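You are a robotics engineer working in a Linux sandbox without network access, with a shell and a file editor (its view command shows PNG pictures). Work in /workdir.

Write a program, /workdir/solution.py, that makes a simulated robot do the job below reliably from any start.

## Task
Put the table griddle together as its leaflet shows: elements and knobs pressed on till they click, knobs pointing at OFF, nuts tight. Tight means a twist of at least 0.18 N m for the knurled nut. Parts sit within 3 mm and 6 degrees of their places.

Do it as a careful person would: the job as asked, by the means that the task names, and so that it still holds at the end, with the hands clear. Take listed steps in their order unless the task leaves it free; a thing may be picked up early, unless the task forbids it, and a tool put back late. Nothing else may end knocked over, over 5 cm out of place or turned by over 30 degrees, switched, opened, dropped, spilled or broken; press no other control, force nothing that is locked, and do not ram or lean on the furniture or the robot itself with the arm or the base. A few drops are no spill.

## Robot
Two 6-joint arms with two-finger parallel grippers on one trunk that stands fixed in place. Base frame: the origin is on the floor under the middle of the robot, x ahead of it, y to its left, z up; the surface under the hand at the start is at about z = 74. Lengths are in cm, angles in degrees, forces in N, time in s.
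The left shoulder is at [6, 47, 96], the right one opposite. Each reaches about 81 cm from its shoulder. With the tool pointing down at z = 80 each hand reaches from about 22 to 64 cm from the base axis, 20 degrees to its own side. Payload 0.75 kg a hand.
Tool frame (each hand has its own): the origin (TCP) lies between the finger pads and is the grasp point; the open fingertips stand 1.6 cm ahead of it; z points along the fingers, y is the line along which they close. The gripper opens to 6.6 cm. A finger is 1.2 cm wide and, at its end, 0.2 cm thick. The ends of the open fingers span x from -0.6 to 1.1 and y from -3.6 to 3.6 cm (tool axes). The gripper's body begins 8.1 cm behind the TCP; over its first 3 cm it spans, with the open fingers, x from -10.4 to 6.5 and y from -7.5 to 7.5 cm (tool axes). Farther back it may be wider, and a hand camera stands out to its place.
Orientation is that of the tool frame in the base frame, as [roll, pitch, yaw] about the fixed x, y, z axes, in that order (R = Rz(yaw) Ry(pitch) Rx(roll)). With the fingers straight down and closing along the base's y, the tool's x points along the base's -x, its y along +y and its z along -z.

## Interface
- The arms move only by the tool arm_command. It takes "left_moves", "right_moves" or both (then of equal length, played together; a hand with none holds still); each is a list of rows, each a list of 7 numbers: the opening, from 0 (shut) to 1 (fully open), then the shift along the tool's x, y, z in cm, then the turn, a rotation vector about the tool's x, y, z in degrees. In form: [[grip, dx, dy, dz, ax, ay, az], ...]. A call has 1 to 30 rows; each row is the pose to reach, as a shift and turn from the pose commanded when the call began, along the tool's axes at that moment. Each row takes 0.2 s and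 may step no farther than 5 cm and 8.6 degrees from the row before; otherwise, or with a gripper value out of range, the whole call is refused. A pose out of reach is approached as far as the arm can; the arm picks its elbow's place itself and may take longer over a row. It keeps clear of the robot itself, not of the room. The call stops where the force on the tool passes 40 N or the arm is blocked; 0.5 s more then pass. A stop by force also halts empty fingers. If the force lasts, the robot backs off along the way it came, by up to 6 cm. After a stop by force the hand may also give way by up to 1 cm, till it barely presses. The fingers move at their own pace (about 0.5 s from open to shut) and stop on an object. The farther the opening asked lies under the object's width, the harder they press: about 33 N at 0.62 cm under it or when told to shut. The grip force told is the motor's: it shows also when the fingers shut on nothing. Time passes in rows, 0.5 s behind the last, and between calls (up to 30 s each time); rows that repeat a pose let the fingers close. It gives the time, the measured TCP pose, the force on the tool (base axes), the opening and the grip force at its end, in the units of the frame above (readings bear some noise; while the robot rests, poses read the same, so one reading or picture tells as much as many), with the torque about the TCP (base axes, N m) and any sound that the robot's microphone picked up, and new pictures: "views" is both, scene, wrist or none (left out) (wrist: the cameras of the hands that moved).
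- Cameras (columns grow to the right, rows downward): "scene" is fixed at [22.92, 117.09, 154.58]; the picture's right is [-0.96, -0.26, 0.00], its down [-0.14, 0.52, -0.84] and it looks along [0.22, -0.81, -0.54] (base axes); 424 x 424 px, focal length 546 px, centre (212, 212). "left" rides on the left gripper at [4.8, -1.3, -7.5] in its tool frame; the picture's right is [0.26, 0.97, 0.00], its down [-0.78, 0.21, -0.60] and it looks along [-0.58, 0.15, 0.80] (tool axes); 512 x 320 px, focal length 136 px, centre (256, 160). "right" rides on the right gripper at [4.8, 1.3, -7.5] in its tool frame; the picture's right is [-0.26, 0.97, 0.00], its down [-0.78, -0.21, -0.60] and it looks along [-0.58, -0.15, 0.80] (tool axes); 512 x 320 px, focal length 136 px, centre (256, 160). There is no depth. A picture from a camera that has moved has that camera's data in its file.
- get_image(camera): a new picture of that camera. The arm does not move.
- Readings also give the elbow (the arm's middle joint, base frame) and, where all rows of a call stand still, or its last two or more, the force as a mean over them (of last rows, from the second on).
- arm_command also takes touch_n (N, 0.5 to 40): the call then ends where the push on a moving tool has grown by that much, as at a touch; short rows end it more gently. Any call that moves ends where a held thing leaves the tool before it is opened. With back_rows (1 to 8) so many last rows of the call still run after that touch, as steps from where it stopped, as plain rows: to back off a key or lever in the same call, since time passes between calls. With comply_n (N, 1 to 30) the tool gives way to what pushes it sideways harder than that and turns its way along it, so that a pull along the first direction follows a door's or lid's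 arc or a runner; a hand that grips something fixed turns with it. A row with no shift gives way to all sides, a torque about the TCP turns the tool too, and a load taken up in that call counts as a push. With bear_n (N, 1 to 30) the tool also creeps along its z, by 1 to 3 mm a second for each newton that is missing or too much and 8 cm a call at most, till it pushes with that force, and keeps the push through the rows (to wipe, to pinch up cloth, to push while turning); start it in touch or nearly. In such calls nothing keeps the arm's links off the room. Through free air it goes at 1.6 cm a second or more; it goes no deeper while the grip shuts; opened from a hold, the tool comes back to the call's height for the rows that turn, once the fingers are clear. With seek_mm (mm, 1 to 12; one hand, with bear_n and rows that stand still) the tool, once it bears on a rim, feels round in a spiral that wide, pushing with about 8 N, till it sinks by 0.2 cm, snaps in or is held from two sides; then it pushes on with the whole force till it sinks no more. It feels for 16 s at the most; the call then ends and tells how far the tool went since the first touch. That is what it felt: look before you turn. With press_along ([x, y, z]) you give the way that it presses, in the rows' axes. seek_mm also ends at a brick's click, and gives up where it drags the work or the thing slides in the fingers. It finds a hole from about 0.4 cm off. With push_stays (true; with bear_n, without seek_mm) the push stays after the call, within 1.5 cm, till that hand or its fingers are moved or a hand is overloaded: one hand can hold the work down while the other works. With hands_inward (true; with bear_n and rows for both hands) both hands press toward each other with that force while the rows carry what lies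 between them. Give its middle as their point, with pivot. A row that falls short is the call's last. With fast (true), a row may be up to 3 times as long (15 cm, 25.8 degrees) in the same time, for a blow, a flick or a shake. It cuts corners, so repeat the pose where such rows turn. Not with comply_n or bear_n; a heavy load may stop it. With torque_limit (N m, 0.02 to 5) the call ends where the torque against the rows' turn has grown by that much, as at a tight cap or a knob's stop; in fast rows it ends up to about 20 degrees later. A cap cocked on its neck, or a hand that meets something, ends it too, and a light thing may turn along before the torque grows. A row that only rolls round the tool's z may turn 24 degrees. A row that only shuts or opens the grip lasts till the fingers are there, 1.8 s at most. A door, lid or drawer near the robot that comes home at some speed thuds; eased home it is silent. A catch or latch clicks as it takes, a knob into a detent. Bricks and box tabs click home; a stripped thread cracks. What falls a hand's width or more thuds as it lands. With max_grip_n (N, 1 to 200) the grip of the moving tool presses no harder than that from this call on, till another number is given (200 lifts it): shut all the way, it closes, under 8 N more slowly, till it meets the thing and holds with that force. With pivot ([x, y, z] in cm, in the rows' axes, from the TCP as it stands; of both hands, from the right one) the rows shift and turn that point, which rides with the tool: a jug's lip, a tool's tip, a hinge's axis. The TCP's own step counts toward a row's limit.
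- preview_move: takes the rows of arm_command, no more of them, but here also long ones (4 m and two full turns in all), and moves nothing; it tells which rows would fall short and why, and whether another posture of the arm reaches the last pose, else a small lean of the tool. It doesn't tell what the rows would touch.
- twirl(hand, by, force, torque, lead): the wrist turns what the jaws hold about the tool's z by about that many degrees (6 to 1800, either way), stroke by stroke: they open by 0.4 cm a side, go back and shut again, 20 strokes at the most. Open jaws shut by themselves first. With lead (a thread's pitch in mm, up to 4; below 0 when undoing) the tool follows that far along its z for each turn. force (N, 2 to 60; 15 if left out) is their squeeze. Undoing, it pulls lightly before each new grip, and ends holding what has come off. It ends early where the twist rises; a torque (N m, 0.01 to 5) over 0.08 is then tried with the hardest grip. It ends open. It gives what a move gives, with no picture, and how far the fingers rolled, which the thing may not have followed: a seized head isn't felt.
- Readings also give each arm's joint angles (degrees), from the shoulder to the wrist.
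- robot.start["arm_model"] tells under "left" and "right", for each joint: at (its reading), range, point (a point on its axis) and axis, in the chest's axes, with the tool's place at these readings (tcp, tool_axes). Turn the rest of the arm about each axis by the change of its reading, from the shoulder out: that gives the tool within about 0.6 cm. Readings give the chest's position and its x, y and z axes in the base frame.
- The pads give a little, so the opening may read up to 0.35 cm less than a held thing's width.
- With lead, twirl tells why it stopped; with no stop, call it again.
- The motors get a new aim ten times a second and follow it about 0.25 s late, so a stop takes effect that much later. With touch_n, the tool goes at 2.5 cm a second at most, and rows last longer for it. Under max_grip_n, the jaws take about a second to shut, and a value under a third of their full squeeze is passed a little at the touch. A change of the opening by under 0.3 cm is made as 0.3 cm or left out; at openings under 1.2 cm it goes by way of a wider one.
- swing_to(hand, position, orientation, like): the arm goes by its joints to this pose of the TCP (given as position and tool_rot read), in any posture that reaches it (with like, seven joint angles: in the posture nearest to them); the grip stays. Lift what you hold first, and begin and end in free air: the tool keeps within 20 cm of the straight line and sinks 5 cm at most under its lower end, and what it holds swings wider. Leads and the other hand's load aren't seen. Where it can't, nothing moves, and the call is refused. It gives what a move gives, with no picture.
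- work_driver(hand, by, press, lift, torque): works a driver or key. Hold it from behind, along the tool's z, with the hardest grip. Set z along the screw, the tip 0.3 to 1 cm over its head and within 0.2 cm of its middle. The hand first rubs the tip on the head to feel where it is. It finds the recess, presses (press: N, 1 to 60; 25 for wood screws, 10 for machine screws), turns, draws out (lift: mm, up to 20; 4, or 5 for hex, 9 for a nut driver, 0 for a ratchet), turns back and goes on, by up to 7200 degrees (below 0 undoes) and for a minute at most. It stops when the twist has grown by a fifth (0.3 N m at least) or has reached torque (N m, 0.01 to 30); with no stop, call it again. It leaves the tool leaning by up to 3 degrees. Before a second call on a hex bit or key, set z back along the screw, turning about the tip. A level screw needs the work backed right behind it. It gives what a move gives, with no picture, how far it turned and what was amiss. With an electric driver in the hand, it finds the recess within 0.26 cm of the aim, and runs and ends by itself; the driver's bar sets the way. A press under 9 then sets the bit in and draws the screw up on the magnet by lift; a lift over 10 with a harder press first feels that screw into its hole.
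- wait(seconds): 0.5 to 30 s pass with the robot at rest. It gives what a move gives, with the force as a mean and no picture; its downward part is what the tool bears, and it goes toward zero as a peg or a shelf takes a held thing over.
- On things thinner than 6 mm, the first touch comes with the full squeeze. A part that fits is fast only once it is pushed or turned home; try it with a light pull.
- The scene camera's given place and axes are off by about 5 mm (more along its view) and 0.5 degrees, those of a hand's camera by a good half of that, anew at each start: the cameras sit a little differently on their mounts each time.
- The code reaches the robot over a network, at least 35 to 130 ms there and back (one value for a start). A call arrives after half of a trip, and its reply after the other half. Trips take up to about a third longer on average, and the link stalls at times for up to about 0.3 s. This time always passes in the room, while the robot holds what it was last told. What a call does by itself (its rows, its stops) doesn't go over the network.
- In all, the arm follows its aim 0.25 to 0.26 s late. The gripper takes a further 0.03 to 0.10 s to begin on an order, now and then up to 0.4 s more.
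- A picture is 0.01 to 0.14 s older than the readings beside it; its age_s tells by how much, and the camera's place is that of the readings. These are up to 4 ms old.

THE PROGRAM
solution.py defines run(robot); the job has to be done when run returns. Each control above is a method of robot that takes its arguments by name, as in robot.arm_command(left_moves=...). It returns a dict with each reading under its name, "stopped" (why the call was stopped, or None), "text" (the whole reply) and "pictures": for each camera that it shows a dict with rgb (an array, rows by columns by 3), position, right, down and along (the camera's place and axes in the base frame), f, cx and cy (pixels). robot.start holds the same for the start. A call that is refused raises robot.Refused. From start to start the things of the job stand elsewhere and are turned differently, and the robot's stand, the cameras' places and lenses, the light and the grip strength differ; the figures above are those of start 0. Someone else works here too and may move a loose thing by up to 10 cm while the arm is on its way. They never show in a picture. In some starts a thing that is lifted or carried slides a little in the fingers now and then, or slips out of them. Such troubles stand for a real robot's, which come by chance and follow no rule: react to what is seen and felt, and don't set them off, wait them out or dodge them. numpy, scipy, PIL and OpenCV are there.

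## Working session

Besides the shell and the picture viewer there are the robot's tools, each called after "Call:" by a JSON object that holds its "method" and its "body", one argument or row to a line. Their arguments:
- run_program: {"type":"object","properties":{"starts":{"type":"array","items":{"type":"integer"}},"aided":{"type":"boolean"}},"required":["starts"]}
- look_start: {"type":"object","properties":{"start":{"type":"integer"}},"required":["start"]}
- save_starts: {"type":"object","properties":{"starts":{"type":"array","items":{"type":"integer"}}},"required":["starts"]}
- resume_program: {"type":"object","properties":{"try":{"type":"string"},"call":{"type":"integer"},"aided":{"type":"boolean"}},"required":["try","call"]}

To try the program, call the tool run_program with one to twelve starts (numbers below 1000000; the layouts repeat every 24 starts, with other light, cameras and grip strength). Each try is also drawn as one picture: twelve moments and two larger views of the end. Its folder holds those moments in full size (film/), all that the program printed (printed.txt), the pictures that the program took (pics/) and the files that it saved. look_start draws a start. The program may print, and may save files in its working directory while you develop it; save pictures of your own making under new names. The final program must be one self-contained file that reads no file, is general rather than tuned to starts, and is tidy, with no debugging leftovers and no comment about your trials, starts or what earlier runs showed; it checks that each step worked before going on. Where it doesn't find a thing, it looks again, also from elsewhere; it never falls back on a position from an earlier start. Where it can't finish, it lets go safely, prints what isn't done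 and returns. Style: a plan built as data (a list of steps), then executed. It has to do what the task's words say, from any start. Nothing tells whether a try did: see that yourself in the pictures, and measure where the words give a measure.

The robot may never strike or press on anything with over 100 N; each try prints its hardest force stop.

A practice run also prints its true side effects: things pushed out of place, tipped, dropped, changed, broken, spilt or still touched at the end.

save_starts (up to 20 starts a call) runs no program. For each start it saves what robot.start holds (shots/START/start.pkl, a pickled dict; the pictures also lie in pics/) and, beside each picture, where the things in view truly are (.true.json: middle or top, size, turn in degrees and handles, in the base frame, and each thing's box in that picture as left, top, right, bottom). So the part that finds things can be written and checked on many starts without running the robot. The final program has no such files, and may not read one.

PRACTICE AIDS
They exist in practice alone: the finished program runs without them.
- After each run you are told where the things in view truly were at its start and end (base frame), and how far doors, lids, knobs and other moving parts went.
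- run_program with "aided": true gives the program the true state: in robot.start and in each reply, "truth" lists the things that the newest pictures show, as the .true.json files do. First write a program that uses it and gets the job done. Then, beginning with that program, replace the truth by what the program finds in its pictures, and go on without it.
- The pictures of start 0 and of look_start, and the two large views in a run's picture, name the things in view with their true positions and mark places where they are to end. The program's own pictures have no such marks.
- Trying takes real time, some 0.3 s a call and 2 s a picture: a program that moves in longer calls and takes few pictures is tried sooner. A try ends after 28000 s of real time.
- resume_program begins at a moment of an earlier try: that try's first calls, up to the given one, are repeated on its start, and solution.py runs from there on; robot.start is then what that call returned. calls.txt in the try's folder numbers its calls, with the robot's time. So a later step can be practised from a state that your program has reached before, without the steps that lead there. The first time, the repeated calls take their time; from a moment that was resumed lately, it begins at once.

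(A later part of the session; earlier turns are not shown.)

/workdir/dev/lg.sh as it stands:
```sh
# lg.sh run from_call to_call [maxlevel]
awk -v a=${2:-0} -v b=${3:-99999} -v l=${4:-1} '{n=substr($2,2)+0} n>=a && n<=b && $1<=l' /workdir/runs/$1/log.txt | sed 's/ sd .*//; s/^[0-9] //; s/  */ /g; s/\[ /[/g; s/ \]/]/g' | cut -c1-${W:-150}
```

```bash
cd /workdir/dev; cat src/k_skills.py
```

```text
# --------------------------------------------------------------------------------------
# Handling the things.
# --------------------------------------------------------------------------------------

ROUGH = spread(0.6, 0.6, 0.2, 0.4, 0.4, 6)
FINE = spread(0.15, 0.15, 0.12, 0.4, 0.4, 1.5)
ASTRAY = spread(0.4, 0.4, 0.3, 4, 4, 4)
IN_HAND = spread(0.1, 0.05, 0.08, 0.7, 1.8, 1.0)
SLID = spread(0.55, 0.06, 0.4, 1.0, 8, 1.2)


class Handler(Surveyor):
    """Picks things up and sets them down."""

    def measure(self, picture, thing, doubt):
        """Updates a thing's pose from a picture."""
        thing.pose = thing.resting_pose
        fit = self.world.fit(picture, thing, doubt)
        logfit(self, picture, thing, doubt, fit)  #D
        if fit.quality < thing.kind.sure - 0.08:
            raise Missing(thing)
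        self.world.put(thing, picture.pose @ fit.pose)

    def measure_load(self, arm, picture):
        """Updates how the thing in a hand lies between the fingers; it may have slid."""
        thing, bite = arm.load, inverse(arm.gripped) @ shift(*BITE)
        if arm.width < EMPTY:
            raise Trouble(f"the {thing.name} slipped out of the fingers")
        thing.pose = arm.pose @ arm.gripped
        clamped = np.diag([1, 1, 1, 0.03, 1, 0.03]) if thing.kind.fixing == "slot" else 1
        near, far = (self.world.fit(picture, thing, moved_spread(bite, doubt * clamped)) for doubt in (IN_HAND, SLID))
        change = to_twist(inverse(near.pose @ bite) @ far.pose @ bite)
        slid = (far.quality > max(near.quality + 0.1, thing.kind.sure) and far.surprise < 3.8
                and change @ np.linalg.solve(IN_HAND, change) > 9)
        if far.quality > near.quality + 0.07: note(1, "SLID", slid, near.quality, far.quality, far.surprise, change)  #D
        fit = far if slid else near
        logfit(self, picture, thing, moved_spread(bite, SLID if slid else IN_HAND), fit)  #D
        if fit.quality > thing.kind.sure - 0.12 and fit.surprise < 3.8:
            arm.held = inverse(arm.pose) @ picture.pose @ fit.pose
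        if slid:
            arm.gripped = arm.held

    def absent(self, pictures, point, radius):
        """The loose things near a point that the pictures should show, but don't."""
        found = []
        for thing in self.world.things:
            if (thing.posture is not None and thing.kind.bites and "guard" not in thing.name
                    and norm((thing.pose[:3, 3] - point)[:2]) < radius):
                fits = [self.world.fit(picture, thing, ROUGH) for picture in pictures]
                note(2, "roll call", thing.name, [(round(f.quality, 2), round(float(f.share), 2), round(norm(f.pose[:3, 3]))) for f in fits])  #D
                if max(fit.share for fit in fits) > 0.7 and max(fit.quality for fit in fits) < 0.33:
                    found.append(thing)
        return found

    def pick(self, thing, arm, grip):
        note(0, "pick", thing.name, arm.hand, thing.pose[:3, 3], "lean", 180 - tilt_of(grip.pose), "skew", grip.skew, arm.joints_at(thing.pose @ grip.pose))  #D
        wide = max(grip.opening, 4.5)
        clear = self.lift_needed(arm, thing.pose @ grip.pose, wide, 0.6)
        self.travel(arm, raised(thing.pose @ grip.pose, clear + 3), wide)
        self.measure(arm.picture(), thing, ROUGH)
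        arm.mishaps.append(thing.pose @ grip.pose)
        if arm.margin(thing.pose @ grip.pose) < 0:
            raise Trouble(f"the {thing.name} is out of this grip's reach")
        arm.approach(raised(thing.pose @ grip.pose, clear))
        self.measure(arm.picture(), thing, FINE)
        arm.opening = grip.opening
        arm.arrive(thing.pose @ grip.pose, max(clear - 0.4, 0))
        arm.grip(0)
        note(1, "gripped", arm.width, "of", grip.width, to_twist(inverse(arm.pose) @ thing.pose @ grip.pose))  #D
        if not -0.45 < arm.width - grip.width < (0.9 if grip.skew else 0.45) or arm.width < EMPTY:
            raise Trouble(f"the fingers missed the {thing.name}")
        astray = to_twist(inverse(arm.pose) @ thing.pose @ grip.pose) * (1, 0, 1, 0, 1, 0)
        taken = grip if arm.width > grip.width + 0.15 else grip.square()
        arm.held = arm.gripped = from_twist(astray) @ inverse(taken.pose)
        arm.load, arm.origin, arm.clicks = thing, arm.pose @ arm.held, 0
        if thing.home is None:
            thing.home = thing.resting_pose
        thing.seat = thing.posture = None
        arm.move(raised(arm.pose, 2.5), speed=4)
        self.measure_load(arm, arm.picture())
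        arm.mishaps.pop()

    def let_go(self, arm, slack=1.2):
        """Stops pushing, opens the fingers and lifts them clear."""
        if arm.load:
            arm.load.pose = arm.pose @ arm.held
        arm.relax()
        arm.grip(arm.width + slack)
        arm.load = None
        arm.move(raised(arm.pose, self.lift_needed(arm, arm.pose, arm.opening, 1.5)), speed=6)

    def set_down(self, arm, pose):
        thing = arm.load
        note(0, "set down", thing.name, pose[:3, 3], yaw_of(pose))  #D
        self.travel(arm, raised(pose, 3.5) @ inverse(arm.held))
        picture = arm.picture()
        self.measure_load(arm, picture)
        for other in self.absent([picture], pose[:3, 3], 13) if pose is not arm.origin else ():
            raise Missing(other)
        arm.land(pose @ inverse(arm.held), arm.held[:3, 3])
        note(1, "landed", (arm.pose @ arm.held - pose)[:3, 3])  #D
        if (arm.pose @ arm.held - pose)[2, 3] > 0.7:
            arm.mishaps.append(arm.pose)
            arm.origin = None
            raise Trouble(f"something lies under the {thing.name}")
        self.let_go(arm)
        posture = thing.kind.postures()[thing.lie]
        thing.posture = raised(posture, pose[2, 3] - posture[2, 3] - TABLE)
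        arm.grip(OPEN)
        self.measure(arm.picture(), thing, FINE * 4)

    def empty_hands(self):
        """Sets down what the hands hold, where it came from if that can be, and lifts them clear."""
        for arm in self.arms:
            if arm.load:
                arm.grip(0)
            if arm.load and arm.width > EMPTY:
                arm.move(raised(arm.pose, 3), speed=4)
                self.world.settle()
                relief = self.world.relief(arm.load)
                spots = list(free_spots(self.world, arm.load, relief, arm.load.kind.postures()[arm.load.lie]))
                if (arm.origin is not None and tilt_of(arm.origin) < 5
                        and not self.world.base.covers(arm.origin[:3, 3], 0)):
                    spots = [arm.origin]
                costs = grip_costs(arm, spots, [Grip(inverse(arm.held), arm.width)], relief)[:, 0]
                costs += [0.05 * norm((spot - arm.pose)[:3, 3]) for spot in spots]
                self.set_down(arm, spots[costs.argmin()])
            elif arm.load or self.lift_needed(arm, arm.pose, arm.width, 0.5):
                self.let_go(arm)

    def search(self, thing):
        """Looks for a thing around where it was last, and then all over the table."""
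        world, point, pictures = self.world, np.r_[thing.pose[:2, 3], TABLE], []
        near, far = sorted(self.arms, key=lambda arm: norm(point - SHOULDERS[arm.hand]))
        levels = (0, FLOOR, DECK) if world.base.covers(point, 6) else (0,)
        postures = [raised(posture, level) for level in levels for posture in thing.kind.postures()]
        world.things.remove(thing)
        try:
            for arm, roll in ((None, 0), (near, None), (far, None), (near, 70), (far, 70)):
                pictures += self.sweep(arm, roll) if arm else filter(
                    None, [self.view(near, point, 24, roll) for roll in (-50, 50)])
                for found in self.find(TopView(pictures), thing.name, 1, postures) if pictures else ():
                    thing.pose, thing.posture = found.pose, found.posture
                    world.things.remove(found)
                    note(0, "FOUND", thing.name, thing.pose[:3, 3], tilt_of(thing.pose))  #D
                    return
            raise Impasse(f"the {thing.name} was not found again")
        finally:
            world.things.append(thing)

    def find_again(self, thing):
        """Finds out where a thing is now."""
        world = self.world
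        if thing is world.base:
            world.put(thing, self.find_base())
            for picture in self.overview(thing.pose[:3, 3]):
                self.measure(picture, thing, ROUGH * 4)
        elif thing.posture is None and world.base.covers(thing.pose[:3, 3], 1):
            try:
                for picture, doubt in zip(self.close_looks(thing.middle), (ASTRAY, FINE * 4)):
                    self.measure(picture, thing, doubt)
            except Missing:
                self.search(thing)
        elif "guard" in thing.name:
            rack = world.named("rack")[0]
            before = inverse(rack.pose)
            self.search(rack)
            for other in world.things:
                if "guard" in other.name and other.seat is None:
                    other.pose, other.posture = rack.pose @ before @ other.pose, shift(z=RACK_FLOOR)
        else:
            self.search(thing)

    def review(self, point):
        """Looks over the things around a point, and finds those again that have been moved."""
        for thing in self.absent(self.overview(point), point, 32):
            self.find_again(thing)

    def persist(self, action, choose):
        """Repeats an action on what is chosen for it, until it reports that it is done."""
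        doubtful = []
        for _ in range(10):
            try:
                while doubtful:
                    self.empty_hands()
                    self.find_again(doubtful[-1])
                    doubtful.pop()
                self.world.settle()
                thing, choice = choose()
                doubtful = [thing]
                if action(thing, choice):
                    return
                doubtful = []
            except Impasse:
                raise
            except Trouble as trouble:
                note(0, "TROUBLE", trouble)  #D
                print("Trying again:", trouble)
                if isinstance(trouble, Missing) and trouble.thing not in doubtful:
                    doubtful.append(trouble.thing)
        raise Impasse("it did not work in several tries")

    def choose(self, things, goal):
        """Of some things, the one that is easiest to take to a goal, and how."""
        things = [thing for thing in things if thing.posture is None] or things
        options = [(thing, goal.from_poses([thing.pose], self.world.relief(thing))[0]) for thing in things]
        least = min([costs[0] for _, costs in goal.options.values()], default=np.inf)
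        if min(choice.cost for _, choice in options) > least + HOP_COST and "guard" not in things[0].name:
            options += [(thing, choose_hop(self.arms, self.world, thing, goal)) for thing in things]
        note(1, "choose", least, [(round(float(c.cost), 1), c.arm and c.arm.hand) for _, c in options])  #D
        thing, choice = min(options, key=lambda option: option[1].cost)
        if not choice.arm or not goal.options:
            raise Impasse(f"no grip takes the {thing.name} to its place")
        return thing, choice

    def hop(self, thing, choice):
        self.pick(thing, choice.arm, choice.grip)
        self.set_down(choice.arm, choice.spot)
        return True

    def bring(self, things, make_goal, finish):
        """Takes one of some things to a goal, by way of other spots where it must."""
        def action(thing, choice):
            if choice.spot is not None:
                return not self.hop(thing, choice)
            self.pick(thing, choice.arm, choice.grip)
            goal = make_goal()
            twin = grip_costs(choice.arm, goal.poses, [choice.grip], goal.relief, 0.2).argmin()
            choice.arm.mishaps.append(goal.poses[twin] @ choice.grip.pose)
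            finish(choice.arm, turn(z=thing.kind.yaws()[twin]))
            choice.arm.mishaps.pop()
            return True
        self.persist(action, lambda: self.choose(things, make_goal()))
```

```bash
cd /workdir/dev; cat src/l_fitter.py src/m_plan.py
```

```text
NUT_TORQUE, NUT_LEAD = 0.28, 1.0
SEATED = spread(0.07, 0.07, 0.05, 0.5, 0.5, 0.8)


class Fitter(Handler):
    """Slides the base, and fits the parts to it."""

    def goal(self, name, seat, base_pose=None):
        base = self.world.base if base_pose is None else Thing("base", base_pose)
        fitted = [thing for thing in self.world.things if thing.seat is not None]
        return Goal(self.arms, KINDS[name], base.pose @ seat, Relief([base] + fitted))

    def best_hold(self, arm, bites, poses):
        """The grip on the base that suits an arm best at all of some poses."""
        grips = Kind(None, bites=bites, lean=42).grips()
        costs = grip_costs(arm, poses, grips).sum(axis=0) + [grip.cost for grip in grips]
        tools = self.world.base.pose @ np.array([grip.pose for grip in grips])
        costs[self.world.relief().depth(tools, BODY_POINTS, 1.0) > -0.5] = np.inf
        note(2, "hold", arm.hand, costs.min(), carry(grips[costs.argmin()].pose, BITE), 180 - tilt_of(grips[costs.argmin()].pose))  #D
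        return grips[costs.argmin()] if np.isfinite(costs.min()) else None

    def lay_hands(self, bites, end):
        """Brings both hands to the base. Returns how far toward a pose they can take it."""
        base = self.world.base
        for farthest in slide_path(base.pose, end, 1.0)[::-1]:
            grips = {arm: self.best_hold(arm, bites[arm], [base.pose, farthest]) for arm in self.arms}
            if all(grips.values()):
                break
        else:
            raise Trouble("the base is out of reach")
        if not self.robot: return farthest  #D
        for arm in self.arms:
            self.park(arm)
        for arm, grip in grips.items():
            arm.opening = grip.opening
        play_together({arm: arm.track(*self.route(arm, raised(base.pose @ grip.pose, 5), OPEN))
                       for arm, grip in grips.items()})
        for arm, grip in grips.items():
            self.measure(arm.picture(), base, ROUGH)
            arm.approach(raised(base.pose @ grip.pose, 3))
            arm.approach(base.pose @ grip.pose, clear=2.5)
        return farthest

    def slide(self, end, push, lift):
        """Slides the base with both hands. Each pushes harder the farther it stays behind."""
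        base = self.world.base
        start = flat_pose(*base.pose[:3, 3], yaw_of(base.pose))
        holds = {arm: inverse(start) @ arm.pose for arm in self.arms}
        forces = {arm: push * unit((end @ holds[arm] - arm.pose)[:3, 3] * LEVEL) for arm in self.arms}
        path, behind = [start] + slide_path(start, end, 1.4), 0.0
        for _ in range(len(path) + 12):
            if behind < 1.0 and len(path) > 1:
                path.pop(0)
            tracks = {}
            for arm in self.arms:
                aim = (arm.joints_at(path[0] @ holds[arm]) - arm.lags.mean(axis=0)
                       + arm.strain(forces[arm] + lift * UP))
                tracks[arm] = np.linspace(arm.aim, np.clip(aim, JOINT_LOW, JOINT_HIGH), 5)[1:]
            play_together(tracks)
            lags = {arm: arm.error(path[0] @ holds[arm], BITE)[:3] * LEVEL for arm in self.arms}
            behind = max(map(norm, lags.values()))
            note(2, "slide", len(path), *[np.r_[arm.error(path[0] @ holds[arm], BITE)[:3], forces[arm][:2], arm.force] for arm in self.arms])  #D
            self.world.put(base, shift(*-np.mean(list(lags.values()), axis=0)) @ path[0])
            if len(path) == 1 and behind < 0.6:
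                break
            for arm, lag in lags.items():
                force = forces[arm] + 1.8 * lag
                forces[arm] = force * min(1, 22 / (norm(force) + 1e-6))

    def leave_base(self):
        """Takes both hands off the base and looks where it stands."""
        play_together({arm: np.linspace(arm.aim, arm.joints - arm.lags.mean(axis=0), 4)[1:]
                       for arm in self.arms})
        for arm in self.arms:
            arm.opening = arm.width + 1.2
        play_together({arm: [arm.aim] * 2 for arm in self.arms})
        play_together({arm: arm.track(raised(arm.pose, 5), speed=6) for arm in self.arms})
        picture = self.arms[0].picture()
        for arm in self.arms:
            self.park(arm)
        try:
            self.measure(picture, self.world.base, ROUGH * 2)
        except Missing:
            self.find_again(self.world.base)

    def move_base(self, end, take_hold, push, lift, tolerance):
        """Slides the base until the cameras show it near enough to a pose."""
        base = self.world.base
        for _ in range(3):
            try:
                self.slide(take_hold(), push, lift)
            except Trouble as trouble:
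                print("Trying again:", trouble)
                note(0, "TROUBLE", trouble)  #D
            self.leave_base()
            error = to_twist(inverse(end) @ base.pose)
            note(0, "base moved", base.pose[:3, 3], yaw_of(base.pose), error)  #D
            if norm(error[:2]) + abs(error[5]) * RAD * 10 < tolerance:
                return True
        return False

    def draw_base(self, seats, later):
        """Clears a lane, and draws the base by its side walls to where the arms reach all of it."""
        world = self.world
        world.settle()
        end, then = choose_work_pose(self.arms, world, seats, later)
        if np.allclose(end, world.base.pose):
            return
        ghosts = [Thing("base", pose) for pose in slide_path(world.base.pose, end) + [then]]

        def next_in_the_way():
            options = []
            for thing in in_the_way(world, end):
                if thing.name == "pin block":
                    goal = Goal(self.arms, thing.kind, thing.pose if thing.home is None else thing.home, Relief([]))
                else:
                    own = [seat for name, seat in seats + later if name == thing.name]
                    own.sort(key=lambda seat: (end @ seat)[1, 3])
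                    goal = self.goal(thing.name, own[ranks[thing]], end)
                options.append((thing, choose_hop(self.arms, world, thing, goal, ghosts)))
                if options[-1][1].cost < HOP_COST + 6:
                    break
            note(1, "clear", [(t.name, round(float(c.cost), 1)) for t, c in options])  #D
            thing, choice = min(options, key=lambda option: option[1].cost)
            if not choice.arm:
                raise Impasse(f"the {thing.name} can't be moved out of the base's way")
            return thing, choice

        def take_hold():
            wall = 13.35 * np.sign(world.base.pose[1, 0])
            farthest = self.lay_hands({arm: [(wall * arm.side, y, 4.75, 90, 1.5, 0) for y in (-1.2, 0.3, 4.2)]
                                       for arm in self.arms}, end)
            for arm in self.arms:
                if not self.robot: break  #D
                arm.grip(0)
                if abs(arm.width - 1.5) > 0.5:
                    raise Trouble("the fingers missed the base's wall")
            return farthest

        ranks = {thing: sum(other.pose[1, 3] < thing.pose[1, 3] for other in world.named(thing.name))
                 for thing in world.things}
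        for _ in range(len(world.things)):
            if not in_the_way(world, end):
                self.review(end[:3, 3])
            if not in_the_way(world, end):
                break
            self.persist(self.hop, next_in_the_way)
        if world.base.home is None:
            world.base.home = world.base.pose
        if not self.move_base(end, take_hold, 6.5, 0.0, 1.6):
            raise Impasse("the base did not slide to its place")

    def return_base(self):
        """Pushes the base back by its near corners."""
        base = self.world.base

        def take_hold():
            facing = np.sign(base.pose[1, 0])
            farthest = self.lay_hands({arm: [(14.4 * arm.side * facing, 10.15 * facing, 3.8, 45 * arm.side, 1.7, 0)]
                                       for arm in self.arms}, base.home)
            if not self.robot: return farthest  #D
            inward = {arm: base.pose[:3, :3] @ (arm.side, 1, 0) * -facing for arm in self.arms}
            play_together({arm: arm.track(shift(*0.6 * inward[arm]) @ arm.pose, speed=2) for arm in self.arms})
            return farthest

        if base.home is not None and not self.move_base(base.home, take_hold, 9.0, 5.0, 3.0):
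            print("The base did not slide all the way back.")

    def return_block(self):
        """Takes the pin block back to where it stood, or just short of the base."""
        block = self.world.named("pin block")[0]
        if block.home is not None:
            relief, outline = self.world.relief(block), block.kind.shape.samples[:, :3]
            spots = [shift(-x) @ block.home for x in (0, 1, 2, 3)]
            spots = [spot for margin in (2.0, 1.0) for spot in spots if relief.depth(spot, outline, margin) < 0.05]
            if not spots:
                raise Impasse("the pin block's place is not free")
            self.bring([block], lambda: Goal(self.arms, block.kind, spots[0], relief, [0]),
                       lambda arm, twin: self.set_down(arm, spots[0] @ twin))

    def line_up(self, arm, seat, doubt):
        """Looks at the base and the load; returns the tool's pose with the load on its seat."""
        picture = arm.picture()
        self.measure_load(arm, picture)
        self.measure(picture, self.world.base, doubt)
        goal = self.world.base.pose @ seat @ inverse(arm.held)
        if arm.margin(goal) < -1:
            raise Trouble(f"the {arm.load.name} is held so that its seat is out of reach")
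        return goal

    def feel_in(self, arm, seat):
        """Sets the load on its seat's mouth again and again, in a spiral, until it goes in."""
        kind, drift = arm.load.kind, np.zeros(3)
        height = max(kind.entry, DECK - seat[2, 3]) + 2
        self.travel(arm, raised(self.world.base.pose @ seat, height) @ inverse(arm.held))
        goal = self.line_up(arm, seat, ROUGH * 0.5)
        for attempt in range(20):
            point = arm.held[:3, 3]
            if attempt % 5 == 0:
                arm.approach(raised(goal, kind.entry + 0.5), point, 0.3)
                goal = self.line_up(arm, seat, FINE)
            radius = 0.9 * kind.play * np.sqrt(attempt)
            offset = radius * np.array([np.cos(2.4 * attempt), np.sin(2.4 * attempt), 0])
            arm.approach(shift(*(offset + drift)) @ raised(goal, kind.entry), point, 0.3, 0.95)
            error = -arm.error(goal, point)
            enough = min(max(kind.bed - 0.02 * attempt, 0.33), kind.entry - kind.drop(inverse(arm.held)) - 0.1)
            note(1, "peck", attempt, "offset", offset[:2], "at", error, "sunk", kind.entry - error[2], "of", enough)  #D
            if arm.clicks or kind.entry - error[2] > enough and norm(error[:2]) < 0.22 + radius:
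                return goal
            drift += 0.4 * (offset - error[:3]) * LEVEL
        raise Trouble(f"the {arm.load.name} did not go in")

    def slot_in(self, arm, seat):
        """Lowers a sheet corner first, weaving to find the groove, and slides it to the groove's end.

        Where it misses the groove, the rim turns it level; then the other corner has its turn.
        """
        entry, half = arm.load.kind.entry, arm.load.kind.shape.samples[:, 0].max()
        self.travel(arm, raised(self.world.base.pose @ seat, entry + 2) @ inverse(arm.held))
        goal = self.line_up(arm, seat, ROUGH * 0.5)
        along, across, _ = (self.world.base.pose @ seat)[:3, :3].T
        pivot = shift(*carry(goal, BITE))
        tilted = {end: pivot @ turn(*end * across / half / RAD) @ inverse(pivot) @ goal for end in (-1, 1)}
        first = max(tilted, key=lambda end: arm.margin(tilted[end]))
        for attempt in range(8):
            end, pose = (-first, goal) if attempt % 2 else (first, tilted[first])
            dip = 1 - end * carry(inverse(arm.held), BITE)[0] / half
            lead, weave = end * along * (1 + 0.12 * attempt), across * (0.3 + 0.04 * attempt) * (-1) ** (attempt // 2)
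            arm.approach(shift(*-lead) @ raised(pose, entry + dip), clear=0.5, beyond=0.15)
            arm.play(arm.aims_for([
                arm.joints + arm.steps(arm.held[:3, 3], weave * np.sin(8 * part) * min(2 - 1.4 * part, 1) - part * UP)
                for part in np.linspace(0, dip + 0.25, 31)[1:]]))
            note(1, "weave", attempt, -arm.error(goal, BITE)[:3] @ np.c_[along * end, across, UP], arm.force)  #D
            arm.move(*(shift(*part * lead) @ raised(pose, entry - 0.35) for part in (-0.8, 1.2)), speed=1.2)
            note(1, "slid", attempt, -arm.error(goal, BITE)[:3] @ np.c_[along * end, across, UP], arm.force)  #D
            arm.move(shift(*0.6 * lead) @ raised(pose, entry - 0.9), raised(pose, -0.25), speed=1.2)
            note(1, "slot", attempt, -arm.error(goal, BITE)[:3] @ np.c_[along * end, across, UP], arm.force)  #D
            if -arm.error(goal, BITE)[2] < 0.35 + 0.08 * attempt:
                arm.bear(6)
                arm.sway(2)
                note(1, "slot end", -arm.error(goal, BITE)[:3] @ np.c_[along * end, across, UP], arm.force)  #D
                arm.held = inverse(arm.pose) @ self.world.base.pose @ seat
                return
        raise Trouble(f"the {arm.load.name} did not go in")

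    def sink(self, arm, goal):
        """Lowers the load from its seat's mouth to the bottom, swaying it where it sticks."""
        point, drop = arm.held[:3, 3], arm.load.kind.drop(inverse(arm.held))
        for force in (0, 2, 3.5, 5):
            left = -arm.error(goal, point)[2] - drop
            note(1, "sink", force, -arm.error(goal, point), "drop", drop, arm.force)  #D
            if left < (0.2 if force else 0.05):
                return
            if force:
                arm.bear(4 + force)
                arm.sway(force)
            else:
                arm.ramp(arm.steps(point, -(left + 0.1) * UP), 2 + int(left / 0.25))
        if -arm.error(goal, point)[2] - drop > 0.45:
            raise Trouble(f"the {arm.load.name} sticks above its seat")

    def press(self, arm, goal):
        """Presses the load straight down, harder and harder until it clicks."""
        for force in (10, 16, 21, 25, 28, 31):
            if not arm.clicks:
                arm.bear(force)
                note(1, "press", force, -arm.error(goal, BITE)[:3], arm.force)  #D
        if not arm.clicks:
            raise Trouble(f"the {arm.load.name} did not click")

    def wind_back(self, arm, goal, roll):
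        """Opens the fingers around the nut, and rolls the wrist back for a stroke."""
        arm.grip(4.0)
        if norm(arm.error(goal, UP)[:3]) > 0.43 or not arm.aim_known:
            self.let_go(arm, 0)
            arm.fix_aim()
            arm.move(raised(goal, 2.5))
            arm.arrive(goal, 1.5)
        arm.ramp(ROLL * (roll - arm.aim[5]), 14)

    def spin(self, arm, goal):
        """Runs the nut down by one long stroke in a light grip; returns whether it ran freely."""
        self.wind_back(arm, goal, -155)
        arm.grip(2.2)
        with suppress(Trouble):
            arm.ramp(ROLL * 310, 20, torque_limit=NUT_TORQUE / 2)
        note(1, "spin", -arm.error(goal, UP)[:3], arm.width, arm.joints[5], (arm.aim - arm.joints)[5])  #D
        return arm.aim_known

    def tighten(self, arm, goal):
        """Turns the nut in a hard grip; returns whether it took the full twist and hardly moved."""
        self.wind_back(arm, goal, -60)
        reply = self.robot.twirl(hand=arm.hand, by=90, force=60, torque=NUT_TORQUE, lead=NUT_LEAD)
        arm.read(reply)
        arm.lose_aim()
        arm.opening = arm.width
        note(1, "twirl", -arm.error(goal, UP)[:3], arm.width, reply["fingers rolled"], reply["stopped"])  #D
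        return "torque" in (reply["stopped"] or "") and reply["fingers rolled"] < 45

    def screw(self, arm, goal):
        """Spins the nut down and tightens it."""
        arm.relax()
        arm.load.pose, arm.load = arm.pose @ arm.held, None
        for stroke in range(16):
            with suppress(Trouble):
                if (not self.spin(arm, goal) and stroke > 3 or stroke > 7) and self.tighten(arm, goal):
                    return
        raise Impasse("the nut does not get tight")

    def check(self, arm, thing, seat):
        """Looks whether a part that was let go sits on its seat; in doubt, from more sides."""
        base, gains = self.world.base, []
        arm.grip(OPEN)
        for roll in (None, 0, 80, -80):
            picture = arm.picture() if roll is None else self.view(arm, thing.middle, 15, roll)
            if picture is None:
                continue
            self.measure(picture, base, FINE * 9)
            if not roll or not gains:
                offset, doubt, gains = np.eye(4), ASTRAY, []
            seated = self.world.fit(picture, thing, SEATED, base.pose @ seat)
            astray = self.world.fit(picture, thing, doubt, base.pose @ seat @ offset)
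            offset, doubt = inverse(base.pose @ seat) @ picture.pose @ astray.pose, astray.covariance + SEATED
            gains.append(astray.quality - seated.quality)
            middle = carry(inverse(thing.pose), thing.middle)
            near = (norm((carry(offset, middle) - middle) * (1, 1, 0.6)) < 0.24
                    and norm(to_twist(offset)[3:6 if thing.kind.period else 5]) < 4)
            note(0, "CHECK", thing.name, "seated", seated.quality, "astray", astray.quality, "share", seated.share, carry(offset, middle) - middle, to_twist(offset)[3:], near)  #D
            keep("fit", n=picture.n, name=thing.name, pose=astray.pose)  #D
            if seated.quality > thing.kind.sure - 0.12 and (near or np.mean(gains) < 0.03):
                thing.pose, thing.seat = base.pose @ seat, seat
                return
        thing.pose = base.pose @ seat @ offset
        raise (Trouble if thing.kind.fixing in ("lay", "slot") else Impasse)(f"the {thing.name} does not sit right")

    def fit(self, name, seat):
        """Fits one more part of a kind."""
        def finish(arm, twin):
            thing = arm.load
            if thing.kind.fixing == "slot":
                self.slot_in(arm, seat @ twin)
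            else:
                fasten = {"lay": self.sink, "click": self.press, "screw": self.screw}[thing.kind.fixing]
                fasten(arm, self.feel_in(arm, seat @ twin))
            self.let_go(arm, 0.6)
            self.check(arm, thing, seat @ twin)
        loose = [thing for thing in self.world.named(name) if thing.seat is None]
        self.bring(loose, lambda: self.goal(name, seat), finish)
# --------------------------------------------------------------------------------------
# The plan: the leaflet's steps in their order, each part with its seat in the base's frame.
# --------------------------------------------------------------------------------------

SIDES = (-1, 1)
SEATS = (
    [("ceramic rest", shift(side * BAY, -1.59, FLOOR)) for side in SIDES]
    + [("heating element", shift(side * BAY, 5.155, SOCKET)) for side in SIDES]
    + [("ribbed plate", shift(-6.33, MIDDLE, LEDGE)), ("flat plate", shift(6.33, MIDDLE, LEDGE))]
    + [("lock pin", shift(side * 6.32, 7.56, 4.1)) for side in SIDES]
    + [("side handle", shift(side * STUD, MIDDLE, BRACKET)) for side in SIDES]
    + [("knurled nut", shift(side * STUD, MIDDLE, DECK)) for side in SIDES]
    + [("short guard", flat_pose(side * 13.355, MIDDLE, GROOVE, 90)) for side in SIDES]
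    + [("long guard", shift(0, 9.105, GROOVE)), ("grease cup", shift(9.99, -7.045, WELL))]
    + [("knob", shift(x, y, 5.95)) for x, y in SPINDLES])

PLAN = (
    [("find the parts", Fitter.survey, ()),
     ("draw the base within reach", Fitter.draw_base, (SEATS[:4], SEATS[4:]))]
    + [(f"fit a {name}", Fitter.fit, (name, seat)) for name, seat in SEATS[:4]]
    + [("draw the base within reach", Fitter.draw_base, (SEATS[4:], []))]
    + [(f"fit a {name}", Fitter.fit, (name, seat)) for name, seat in SEATS[4:]]
    + [("push the base back", Fitter.return_base, ()),
       ("put the pin block back", Fitter.return_block, ())])


def run(robot):
    robot = Rec(robot)  #D
    if "RESUME" in globals(): Fitter.__init__ = lambda *a: None  #D
    fitter, done = Fitter(robot), 0
    if "RESUME" in globals(): fitter, done = resume(robot, RESUME)  #D
    try:
        for _, action, arguments in PLAN[done:]:
            action(fitter, *arguments)
            done += 1
            checkpoint(fitter, done)  #D
            if done == globals().get("LAST"): return  #D
    except (Trouble, robot.Refused) as trouble:
        print(f"Stopped, because {trouble}. Not done:", "; ".join(step[0] for step in PLAN[done:]))
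        note(0, "STOPPED", trouble)  #D
        with suppress(Trouble, robot.Refused):
            fitter.empty_hands()
    for arm in fitter.arms:
        with suppress(Trouble, robot.Refused):
            if arm.load:
                fitter.let_go(arm)
            fitter.park(arm)
```

```bash
cd /workdir/dev; W=170 sh lg.sh 029_start48 0 99999 1 | grep -n "" | sed -n '1,140p'
```

```text
1:[6 7s] mount [(0.7, array([4.77, -1.11, -7.44])), (0.68, array([4.78, -1.12, -7.45])), (0.68, array([4.77, -1.12, -7.45]))]
2:[12 14s] mount [(0.75, array([4.86, 1.32, -7.52])), (0.77, array([4.87, 1.31, -7.5])), (0.76, array([4.86, 1.32, -7.51]))]
3:[13 14s] base 0.55 [54.26 4.02 73.74] -92.49
4:[16 20s] base 0.69 [54.37 6.11 73.41] -99.93
5:[74 96s] calibrate 14 [7, 6] 1.19 [-0.1 -0.22 0.21 -1.9 -2.37 -6.7] [0.05 0.04 0.21 -2.22 0.65 0.9] [54.77 3.75] -93.62
6:[74 96s] calibrate 14 [7, 7] 1.07 [-0.09 -0.22 0.21 -1.92 -2.35 -6.77] [0.05 0.05 0.19 -2.24 0.68 0.83] [54.77 3.75] -93.54
7:[74 96s] corner [28.4 48.4] 0.0 leaflet [43.2 -41.6] -6.0
8:[74 96s] ribbing [np.float32(0.2864995), np.float32(5.372499)]
9:[74 96s] calibrate 28 [15, 13] 0.87 [-0.12 -0.2 0.11 -1.81 -2.24 -6.83] [0.05 0.07 0.13 -2.27 0.74 0.85] [54.77 3.74] -93.54
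10:[74 96s] == step 1 cpu 30.12
11:[74 96s] work pose [45. -1.5] -60.0 34.65 32.25 22.09 264.87
12:[74 96s] clear [('pin block', 7.8)]
13:[74 96s] pick pin block right [35.58 -2.15 74.] lean 12.0 skew 0 [54.01 45.06 78.8 11.79 45.75 -42.12]
14:[81 141s] gripped 2.69 of 2.76 [0.03 0. -0.01 0.08 -0.04 0.19]
15:[83 143s] set down pin block [65. -36.8 74.] -101.13
16:[89 156s] landed [-0.06 -0.13 0.13]
17:[94 161s] clear [('knob', 7.8)]
18:[94 161s] pick knob left [34.25 4.59 74.] lean 0.0 skew 0 [-56.03 46.1 75.94 1.81 60.29 -34.]
19:[101 174s] gripped 0.9 of 0.9 [0.04 0.08 0.02 -0.08 0.14 -0.16]
20:[103 176s] set down knob [32.6 17.2 74.] 5.71
21:[112 189s] landed [0.04 0.13 -0.1]
22:[117 194s] clear [('knob', 6.9)]
23:[117 194s] pick knob left [39.55 12.06 74.] lean 0.0 skew 0 [-45.79 41.82 84.54 1.81 55.98 -52.33]
24:[123 204s] gripped 0.9 of 0.9 [0.02 0.13 0.09 -0.09 -0.02 0.03]
25:[125 206s] set down knob [47. 43.6 74.] 94.42
26:[132 217s] landed [-0.25 0.07 -0.11]
27:[137 222s] clear [('lock pin', 6.3)]
28:[137 222s] pick lock pin left [40.03 2.43 74.] lean 6.0 skew 0 [-51.03 52.37 61.6 -3.29 64.5 57.91]
29:[143 235s] gripped 1.44 of 1.56 [0.11 0.07 0.07 -0.06 0.08 -0.01]
30:[145 237s] set down lock pin [31.4 22. 74.] 138.65
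31:[152 249s] landed [0.07 0.02 0.02]
32:[192 318s] base moved [45.04 -1.55 74.04] -60.43 [0.06 0.01 0.04 -0. -0.08 -0.43]
33:[192 318s] == step 2 cpu 45.95
34:[192 318s] choose 0.92 [(3.1, 'right'), (4.1, 'right')]
35:[192 318s] pick ceramic rest right [60.22 -24.18 74.] lean 18.0 skew 0 [17.34 56.6 57.2 21.03 58.31 -72.78]
36:[199 331s] gripped 1.28 of 1.4 [0.11 0.03 -0.03 -0.1 0.3 0.23]
37:[206 345s] peck 0 offset [0. 0.] at [-0.01 -0.02 0.06 -0.01 0.11 -0.08] sunk 0.54 of 0.34
38:[206 345s] sink 0 [-0.01 -0.02 0.06 -0.01 0.11 -0.08] drop 0.16 [-8.6 -11. 6.2]
39:[211 350s] CHECK ceramic rest seated 0.83 astray 0.85 share 0.82 [0.04 -0.01 -0.05] [-1.19 0.45 -0.19] True
40:[211 350s] == step 3 cpu 47.48
41:[211 350s] choose 1.02 [(4.2, 'right')]
42:[211 350s] pick ceramic rest right [67.58 -21.77 74.] lean 24.0 skew 0 [24.12 63.85 44.33 -5.56 47.83 -162.33]
43:[217 361s] gripped 1.28 of 1.4 [-0.09 -0.01 0. 0.12 -0.11 -0.07]
44:[225 379s] peck 0 offset [0. 0.] at [0.05 -0.03 -0.08 0.02 -0.06 -0.17] sunk 0.68 of 0.42
45:[225 379s] sink 0 [0.05 -0.03 -0.08 0.02 -0.06 -0.17] drop 0 [-7.2 -5.9 7.7]
46:[230 384s] CHECK ceramic rest seated 0.85 astray 0.86 share 0.83 [-0.02 0.05 -0.02] [-0.69 3.35 0.63] True
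47:[230 384s] == step 4 cpu 48.88
48:[230 384s] choose 0.64 [(2.9, 'right'), (5.3, 'right')]
49:[230 384s] pick heating element right [54.87 -25.4 74.] lean 30.0 skew 0 [30.62 40.52 94.69 -41.16 26.27 73.98]
50:[237 399s] gripped 3.52 of 3.6 [-0.01 0.1 -0.1 -0.32 0.01 0.19]
51:[244 413s] peck 0 offset [0. 0.] at [0.37 0.08 0.87 0.49 -0.84 0.03] sunk -0.22 of 0.45
52:[245 416s] peck 1 offset [-0.04 0.04] at [0.04 0.02 0.1 0.32 -0.36 0.1] sunk 0.55 of 0.43
53:[246 418s] press 10 [0.04 0.01 0.07] [9.2 13.1 9.8]
54:[247 419s] press 16 [0. 0.02 0.04] [7.3 10. 14.6]
55:[248 420s] press 21 [0.01 0.02 0.03] [12. 18. 19.7]
56:[249 422s] press 25 [-0.01 0.02 -0.01] [15.3 21.7 22.9]
57:[250 423s] press 28 [-0.28 -0.12 -0.27] [13.8 20.2 25.2]
58:[251 425s] press 31 [-0.29 -0.13 -0.28] [16. 24.3 27.4]
59:[251 425s] TROUBLE the heating element did not click
60:[253 428s] set down heating element [54.88 -25.28 73.89] -97.84
61:[261 440s] landed [0.06 -0.13 -0.16]
62:[270 452s] FOUND heating element [55.27 -25.61 73.94] 0.04
63:[270 452s] choose 0.65 [(3.2, 'right'), (5.3, 'right')]
64:[270 452s] pick heating element right [55.27 -25.61 74.] lean 30.0 skew 0 [30.37 40.65 95.1 -41.67 25.49 -106.1]
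65:[276 464s] gripped 3.52 of 3.6 [0.02 -0.17 -0.09 0.1 0.01 -0.03]
66:[283 479s] peck 0 offset [0. 0.] at [0.41 0.12 0.92 0.5 -0.81 0.08] sunk -0.27 of 0.45
67:[284 482s] peck 1 offset [-0.04 0.04] at [-0.01 -0.03 0.19 0.45 -0.51 -0.03] sunk 0.46 of 0.43
68:[285 483s] press 10 [-0.02 -0.03 0.15] [9.2 14.9 10.2]
69:[286 485s] press 16 [-0.03 -0.03 0.14] [8.9 12. 13.2]
70:[287 486s] press 21 [-0.06 -0.02 0.13] [8.3 10.9 15.9]
71:[288 488s] press 25 [-0.08 -0.03 0.1] [12.3 16.6 20.5]
72:[289 489s] press 28 [-0.33 -0.17 -0.15] [10.1 14.9 21.5]
73:[290 490s] press 31 [-0.58 -0.32 -0.45] [8.7 12.4 22.6]
74:[290 490s] TROUBLE the heating element did not click
75:[292 494s] set down heating element [55.34 -25.64 74.02] -97.51
76:[294 499s] SLID False 0.72 0.86 1.48 [0.13 -0. -0.16 -0.1 0.96 -0.2]
77:[302 507s] landed [-0.08 -0.25 -0.47]
78:[312 524s] FOUND heating element [55.93 -26.05 73.94] 0.05
79:[312 524s] choose 0.65 [(5.9, 'right'), (8.2, 'right'), (11.8, 'right'), (15.1, 'right')]
80:[312 524s] pick heating element right [55.93 -26.05 74.] lean 30.0 skew 0 [29.02 41.15 93.33 -39.26 25.47 69.65]
81:[318 538s] gripped 3.52 of 3.6 [0.09 0.04 -0.13 -0.01 0.02 0.15]
82:[325 552s] peck 0 offset [0. 0.] at [0.17 0.11 0.73 0.45 -0.45 0.03] sunk -0.08 of 0.45
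83:[326 556s] peck 1 offset [-0.04 0.04] at [0.02 0.04 0.13 0.26 -0.46 -0.05] sunk 0.52 of 0.43
84:[327 557s] press 10 [-0.01 0.03 0.08] [3.1 1.9 9.6]
85:[328 558s] press 16 [0. 0. 0.08] [6.2 8.5 11.2]
86:[329 560s] press 21 [0. 0.01 0.06] [12. 16.6 17.9]
87:[330 561s] press 25 [-0.09 -0.05 -0.] [8.1 9.7 18.4]
88:[331 562s] press 28 [-0.31 -0.15 -0.3] [8.2 10.3 22.7]
89:[332 564s] press 31 [-0.35 -0.18 -0.3] [9.1 11.4 21.5]
90:[332 564s] TROUBLE the heating element did not click
91:[334 567s] set down heating element [55.92 -25.96 73.9] -96.65
92:[343 580s] landed [0. -0.05 -0.24]
93:[352 593s] FOUND heating element [56.32 -26.2 73.94] 0.04
94:[352 593s] choose 0.65 [(7.3, 'right'), (8.4, 'right'), (12.8, 'right'), (16.0, 'right')]
95:[352 593s] pick heating element right [56.32 -26.2 74.] lean 24.0 skew 0 [27.36 42.14 89.31 -23.61 29.68 -127.56]
96:[358 606s] gripped 3.52 of 3.6 [-0.02 -0.14 -0.14 -0.18 -0.05 -0.01]
97:[365 620s] peck 0 offset [0. 0.] at [0.35 0.26 0.97 0.76 -0.77 -0.18] sunk -0.32 of 0.45
98:[366 624s] peck 1 offset [-0.04 0.04] at [0.02 0.03 0.23 0.31 -0.33 -0.03] sunk 0.42 of 0.43
99:[367 627s] peck 2 offset [0.01 -0.08] at [0.04 0.04 0.2 0.69 -0.44 0.23] sunk 0.45 of 0.41
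100:[368 628s] press 10 [0. -0. 0.18] [-2.2 -0.8 9.6]
101:[369 630s] press 16 [-0.01 0. 0.17] [8.4 10.3 13.1]
102:[370 631s] press 21 [-0.04 0.01 0.16] [4.8 5.9 18.9]
103:[371 632s] press 25 [-0.06 -0.01 0.15] [6.7 9.9 18.6]
104:[372 634s] press 28 [-0.15 -0.07 0.08] [8.7 10.9 18.9]
105:[373 635s] press 31 [-0.47 -0.26 -0.41] [14.4 19.8 24.6]
106:[373 635s] TROUBLE the heating element did not click
107:[375 639s] set down heating element [56.44 -26.18 74.04] -95.4
108:[377 644s] SLID False 0.76 0.85 1.33 [0.2 0.01 -0.28 -0.26 1.6 -0.22]
109:[387 654s] landed [0.04 -0.09 -0.43]
110:[397 671s] FOUND heating element [56.87 -26.5 73.94] 0.04
111:[397 671s] choose 0.65 [(9.1, 'right'), (11.3, 'right'), (15.1, 'right'), (19.0, 'right')]
112:[397 671s] pick heating element right [56.87 -26.5 74.] lean 30.0 skew 0 [27.57 41.69 92.19 -36.84 24.24 64.12]
113:[403 684s] gripped 3.52 of 3.6 [-0.12 0.1 -0.07 -0.19 -0.35 0.08]
114:[410 698s] peck 0 offset [0. 0.] at [0.18 0.01 0.76 0.26 -0.22 -0.01] sunk -0.11 of 0.45
115:[411 702s] peck 1 offset [-0.04 0.04] at [0.25 0.27 0.88 0.6 -0.62 -0.16] sunk -0.23 of 0.43
116:[412 705s] peck 2 offset [0.01 -0.08] at [0.05 -0.03 0.27 0.32 -0.3 0.03] sunk 0.38 of 0.41
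117:[413 708s] peck 3 offset [0.06 0.07] at [0.03 0.02 0.12 0.35 -0.18 -0.13] sunk 0.53 of 0.39
118:[414 710s] press 10 [-0.02 -0.02 0.07] [8. 12.3 11.5]
119:[415 711s] press 16 [-0.02 -0.03 0.07] [10.4 16.5 13.5]
120:[416 712s] press 21 [-0.05 -0.04 0.08] [10. 13.5 17.2]
121:[417 714s] press 25 [-0.13 -0.08 -0.] [6.7 8.1 18.3]
122:[418 715s] press 28 [-0.21 -0.11 -0.09] [9.2 13.4 21.9]
123:[419 717s] press 31 [-0.43 -0.22 -0.39] [7.9 11.6 27.7]
124:[419 717s] TROUBLE the heating element did not click
125:[421 720s] set down heating element [56.88 -26.46 73.89] -94.6
126:[430 733s] landed [0.07 -0.06 -0.22]
127:[439 745s] FOUND heating element [57.32 -26.73 73.94] 0.04
128:[439 745s] choose 0.64 [(9.7, 'right'), (11.3, 'right'), (15.7, 'right'), (18.9, 'right')]
129:[439 745s] pick heating element right [57.32 -26.73 74.] lean 24.0 skew 0 [26.06 42.94 87.64 -21.75 29.69 -131.59]
130:[445 758s] gripped 3.52 of 3.6 [0.08 -0.02 -0. 0.05 0.15 0.2]
131:[452 772s] peck 0 offset [0. 0.] at [0.46 0.26 0.96 0.87 -0.82 0.01] sunk -0.31 of 0.45
132:[453 776s] peck 1 offset [-0.04 0.04] at [0.02 0.03 0.16 0.09 -0.36 -0.08] sunk 0.49 of 0.43
133:[454 777s] press 10 [-0.03 -0.02 0.13] [-1.5 -1.5 12.]
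134:[455 778s] press 16 [-0.04 -0.01 0.11] [5.1 6.6 15.2]
135:[456 780s] press 21 [-0.03 -0.01 0.14] [7.7 9.6 18.9]
136:[457 781s] press 25 [-0.02 -0.01 0.13] [13.4 19.4 23.6]
137:[458 783s] press 28 [-0.13 -0.06 0.02] [14. 19.7 22.5]
138:[459 784s] press 31 [-0.47 -0.22 -0.49] [7.9 9.7 25.7]
139:[459 784s] TROUBLE the heating element did not click
140:[461 788s] set down heating element [57.43 -26.65 74.01] -94.24
```

```bash
cd /workdir/dev; W=150 sh lg.sh 029_start48 461 99999 1 | grep -v "press 1\|press 2[15]" | head -70; cat show.py | head -50; ls /workdir/runs/029_start48 /workdir/runs/029_start48/film
```

```text
[461 788s] set down heating element [57.43 -26.65 74.01] -94.24
[470 800s] landed [-0.03 -0.1 -0.28]
[480 817s] FOUND heating element [57.7 -26.99 73.94] 0.04
[480 817s] choose 0.65 [(13.3, 'right'), (14.0, 'right'), (17.7, 'right'), (21.4, 'right')]
[480 817s] pick heating element right [57.7 -26.99 74.] lean 30.0 skew 0 [26.46 42.33 90.82 -35.01 24.09 60.88]
[486 830s] gripped 3.52 of 3.6 [-0.15 -0.01 -0.1 -0.04 -0.08 -0.01]
[493 845s] peck 0 offset [0. 0.] at [0.36 0.1 0.85 0.48 -0.42 -0.17] sunk -0.2 of 0.45
[494 848s] peck 1 offset [-0.04 0.04] at [0.04 0.05 0.09 0.07 -0.06 0.25] sunk 0.56 of 0.43
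[499 855s] press 28 [-0.34 -0.14 -0.28] [5.7 8.3 21.8]
[500 857s] press 31 [-0.35 -0.15 -0.28] [13.8 17.2 23.1]
[500 857s] TROUBLE the heating element did not click
[502 860s] set down heating element [57.71 -26.82 73.9] -94.01
[509 872s] landed [0.01 -0.09 -0.03]
[518 884s] FOUND heating element [58.23 -27.09 73.96] 0.03
[518 884s] choose 0.65 [(13.7, 'right'), (14.3, 'right'), (18.9, 'right'), (21.9, 'right')]
[518 884s] pick heating element right [58.23 -27.09 74.] lean 24.0 skew 0 [25.01 43.79 85.86 -19.89 29.86 -135.48]
[524 898s] gripped 3.52 of 3.6 [-0.03 -0.17 -0. 0.29 -0.07 -0.11]
[531 912s] peck 0 offset [0. 0.] at [0.2 0.09 0.63 0.17 -0.14 -0.07] sunk 0.02 of 0.45
[532 916s] peck 1 offset [-0.04 0.04] at [0.15 0.11 0.45 0.21 -0.37 -0.29] sunk 0.2 of 0.43
[533 919s] peck 2 offset [0.01 -0.08] at [0.04 0.08 0.16 0.39 -0.13 -0.14] sunk 0.49 of 0.41
[538 926s] press 28 [-0.34 -0.17 -0.27] [3.1 3.4 21.5]
[539 927s] SAID arm_command ['heard: snap']
[539 927s] press 31 [-0.46 -0.22 -0.5] [6.6 8.2 22.6]
[544 932s] CHECK heating element seated 0.73 astray 0.75 share 0.92 [-0.01 -0.02 -0.] [0.82 -0.04 -0.09] True
[544 932s] == step 5 cpu 79.72
[544 932s] choose 1.08 [(5.1, 'right')]
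[544 932s] pick heating element right [42.76 -22.6 74.] lean 36.0 skew 0 [44.58 30.62 120.68 -85.14 23.7 124.96]
[551 952s] gripped 3.52 of 3.6 [-0.02 0.01 0.09 -0.12 -0.05 -0.06]
[558 965s] peck 0 offset [0. 0.] at [0.08 0.03 0.1 0.2 -0.18 -0.11] sunk 0.55 of 0.45
[563 972s] press 28 [-0.47 -0.32 -0.43] [14.6 12.9 23.7]
[564 973s] press 31 [-0.59 -0.39 -0.42] [17.9 16.1 24.2]
[564 973s] TROUBLE the heating element did not click
[566 976s] set down heating element [42.85 -22.43 73.93] -90.27
[568 981s] SLID True 0.37 0.86 2.05 [-0.43 0.04 -0.04 -0.27 -2.87 -0.34]
[573 987s] landed [-0.04 0.07 0.14]
[582 999s] FOUND heating element [42.85 -22.5 73.97] 0.02
[582 999s] choose 1.06 [(11.9, 'right'), (12.4, 'right')]
[582 999s] pick heating element right [42.85 -22.5 74.] lean 42.0 skew 0 [46.87 32.19 122.39 -98.02 29.52 140.36]
[587 1016s] SAID arm_command stopped in row 21 (right hand): the force on the tool passed its limit at 43 N (the readings are from after the stop); th
[587 1016s] TROUBLE the arm stopped (stopped in row 21 (right hand): the force on the tool passed its limit at 43 N (the readings are from after the s
[595 1028s] FOUND heating element [42.89 -22.48 73.96] 0.03
[595 1028s] choose 1.06 [(12.8, 'right'), (12.4, 'right')]
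[595 1028s] pick heating element right [42.89 -22.48 74.] lean 18.0 skew 14 [37.01 29.86 113.01 -17.69 20.84 -139.27]
[601 1048s] TROUBLE the hand does not get to its place
[609 1064s] FOUND heating element [43.02 -22.44 73.97] 0.03
[609 1064s] choose 1.06 [(12.8, 'right'), (13.1, 'right')]
[609 1064s] pick heating element right [43.02 -22.44 74.] lean 30.0 skew 0 [43.03 30.49 117.56 -64.46 21.43 -75.98]
[614 1080s] SAID arm_command stopped in row 22 (right hand): the force on the tool passed its limit at 44 N (the readings are from after the stop); th
[614 1080s] TROUBLE the arm stopped (stopped in row 22 (right hand): the force on the tool passed its limit at 44 N (the readings are from after the s
[623 1097s] FOUND heating element [43.02 -22.43 73.96] 0.04
[623 1097s] choose 1.06 [(15.8, 'right'), (13.1, 'right')]
[623 1097s] pick heating element right [43.02 -22.43 74.] lean 24.0 skew 14 [37.91 29.26 116.15 -36.58 14.99 59.73]
[629 1115s] TROUBLE the hand does not get to its place
[636 1126s] FOUND heating element [43.22 -22.45 73.98] 0.02
[636 1126s] choose 1.06 [(16.2, 'right'), (13.8, 'right')]
[636 1126s] pick heating element right [43.22 -22.45 74.] lean 12.0 skew 28 [33.97 31.81 106.98 -0.87 28.4 9.09]
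[647 1161s] gripped 4.0 of 3.6 [0.09 -0.53 0.22 0.26 0.12 2.07]
[649 1163s] set down heating element [56.6 -21.2 74.] -26.01
[659 1176s] landed [0.14 -0.11 -0.09]
[664 1180s] choose 1.06 [(1.2, 'right')]
[664 1180s] pick heating element right [56.7 -21.29 74.] lean 18.0 skew 0 [22.76 49.19 72.53 18.84 44.81 -52.42]
[671 1193s] gripped 3.52 of 3.6 [-0.03 0.05 0.01 0.21 0.12 -0.27]
[674 1198s] SAID arm_command stopped in row 8 (right hand): the held thing left the tool; the commanded pose is now the measured one []
[674 1198s] TROUBLE the arm stopped (stopped in row 8 (right hand): the held thing left the tool; the commanded pose is now the measured one)
[687 1218s] FOUND heating element [57.9 -17.69 73.96] 0.01
[687 1218s] choose 2.27 [(inf, None), (19.0, 'right')]
[687 1218s] pick heating element right [57.9 -17.69 74.] lean 18.0 skew 42 [23.18 62.23 46.29 21.16 67.26 96.23]
[694 1245s] gripped 1.95 of 3.6 [-0.06 0.02 -0.09 0.35 -0.33 0.14]
[694 1245s] TROUBLE the fingers missed the heating element
[701 1257s] FOUND heating element [57.97 -18.48 73.98] 0.01
"""show.py run n1 n2 ... [run2 n...]: pictures with the fits made in them; env C=x0,y0,x1,y1 S=scale N=cols RAW=1"""
from lib import *
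import sys
ims=[];lab=[]
crop=eval(os.environ.get('C','166,50,346,210'));sc=int(os.environ.get('S',3))
for a in sys.argv[1:]:
    if '_' in a: L=calls(a);P={r['n']:r for n,k,r in L if n=='get_image'};continue
    raw=a.endswith('r') or os.environ.get('RAW');n=int(a.rstrip('r'))
    n=min(P,key=lambda m:abs(m-n));pic=Picture(dec(list(P[n]['pictures'].values())[0]))
    fits={k['name']:k['pose'] for nm,k,r in L if nm=='data:fit' and k['n']==n}
    ims.append(draw(pic,[] if raw else [(KINDS[a].shape,b) for a,b in fits.items() if a!='base' or os.environ.get('B')],sc,crop));lab.append(n)
sheet(ims,int(os.environ.get('N',3)),labels=lab)
/workdir/runs/029_start48:
calls.pkl
calls.txt
film
film.png
log.txt
pics
printed.txt
solution.py
state_1.pkl
state_2.pkl
state_3.pkl
state_4.pkl
state_5.pkl

/workdir/runs/029_start48/film:
00_0s.png
01_33s.png
02_71s.png
03_140s.png
04_203s.png
05_287s.png
06_444s.png
07_627s.png
08_823s.png
09_965s.png
10_1134s.png
11_1311s.png
```

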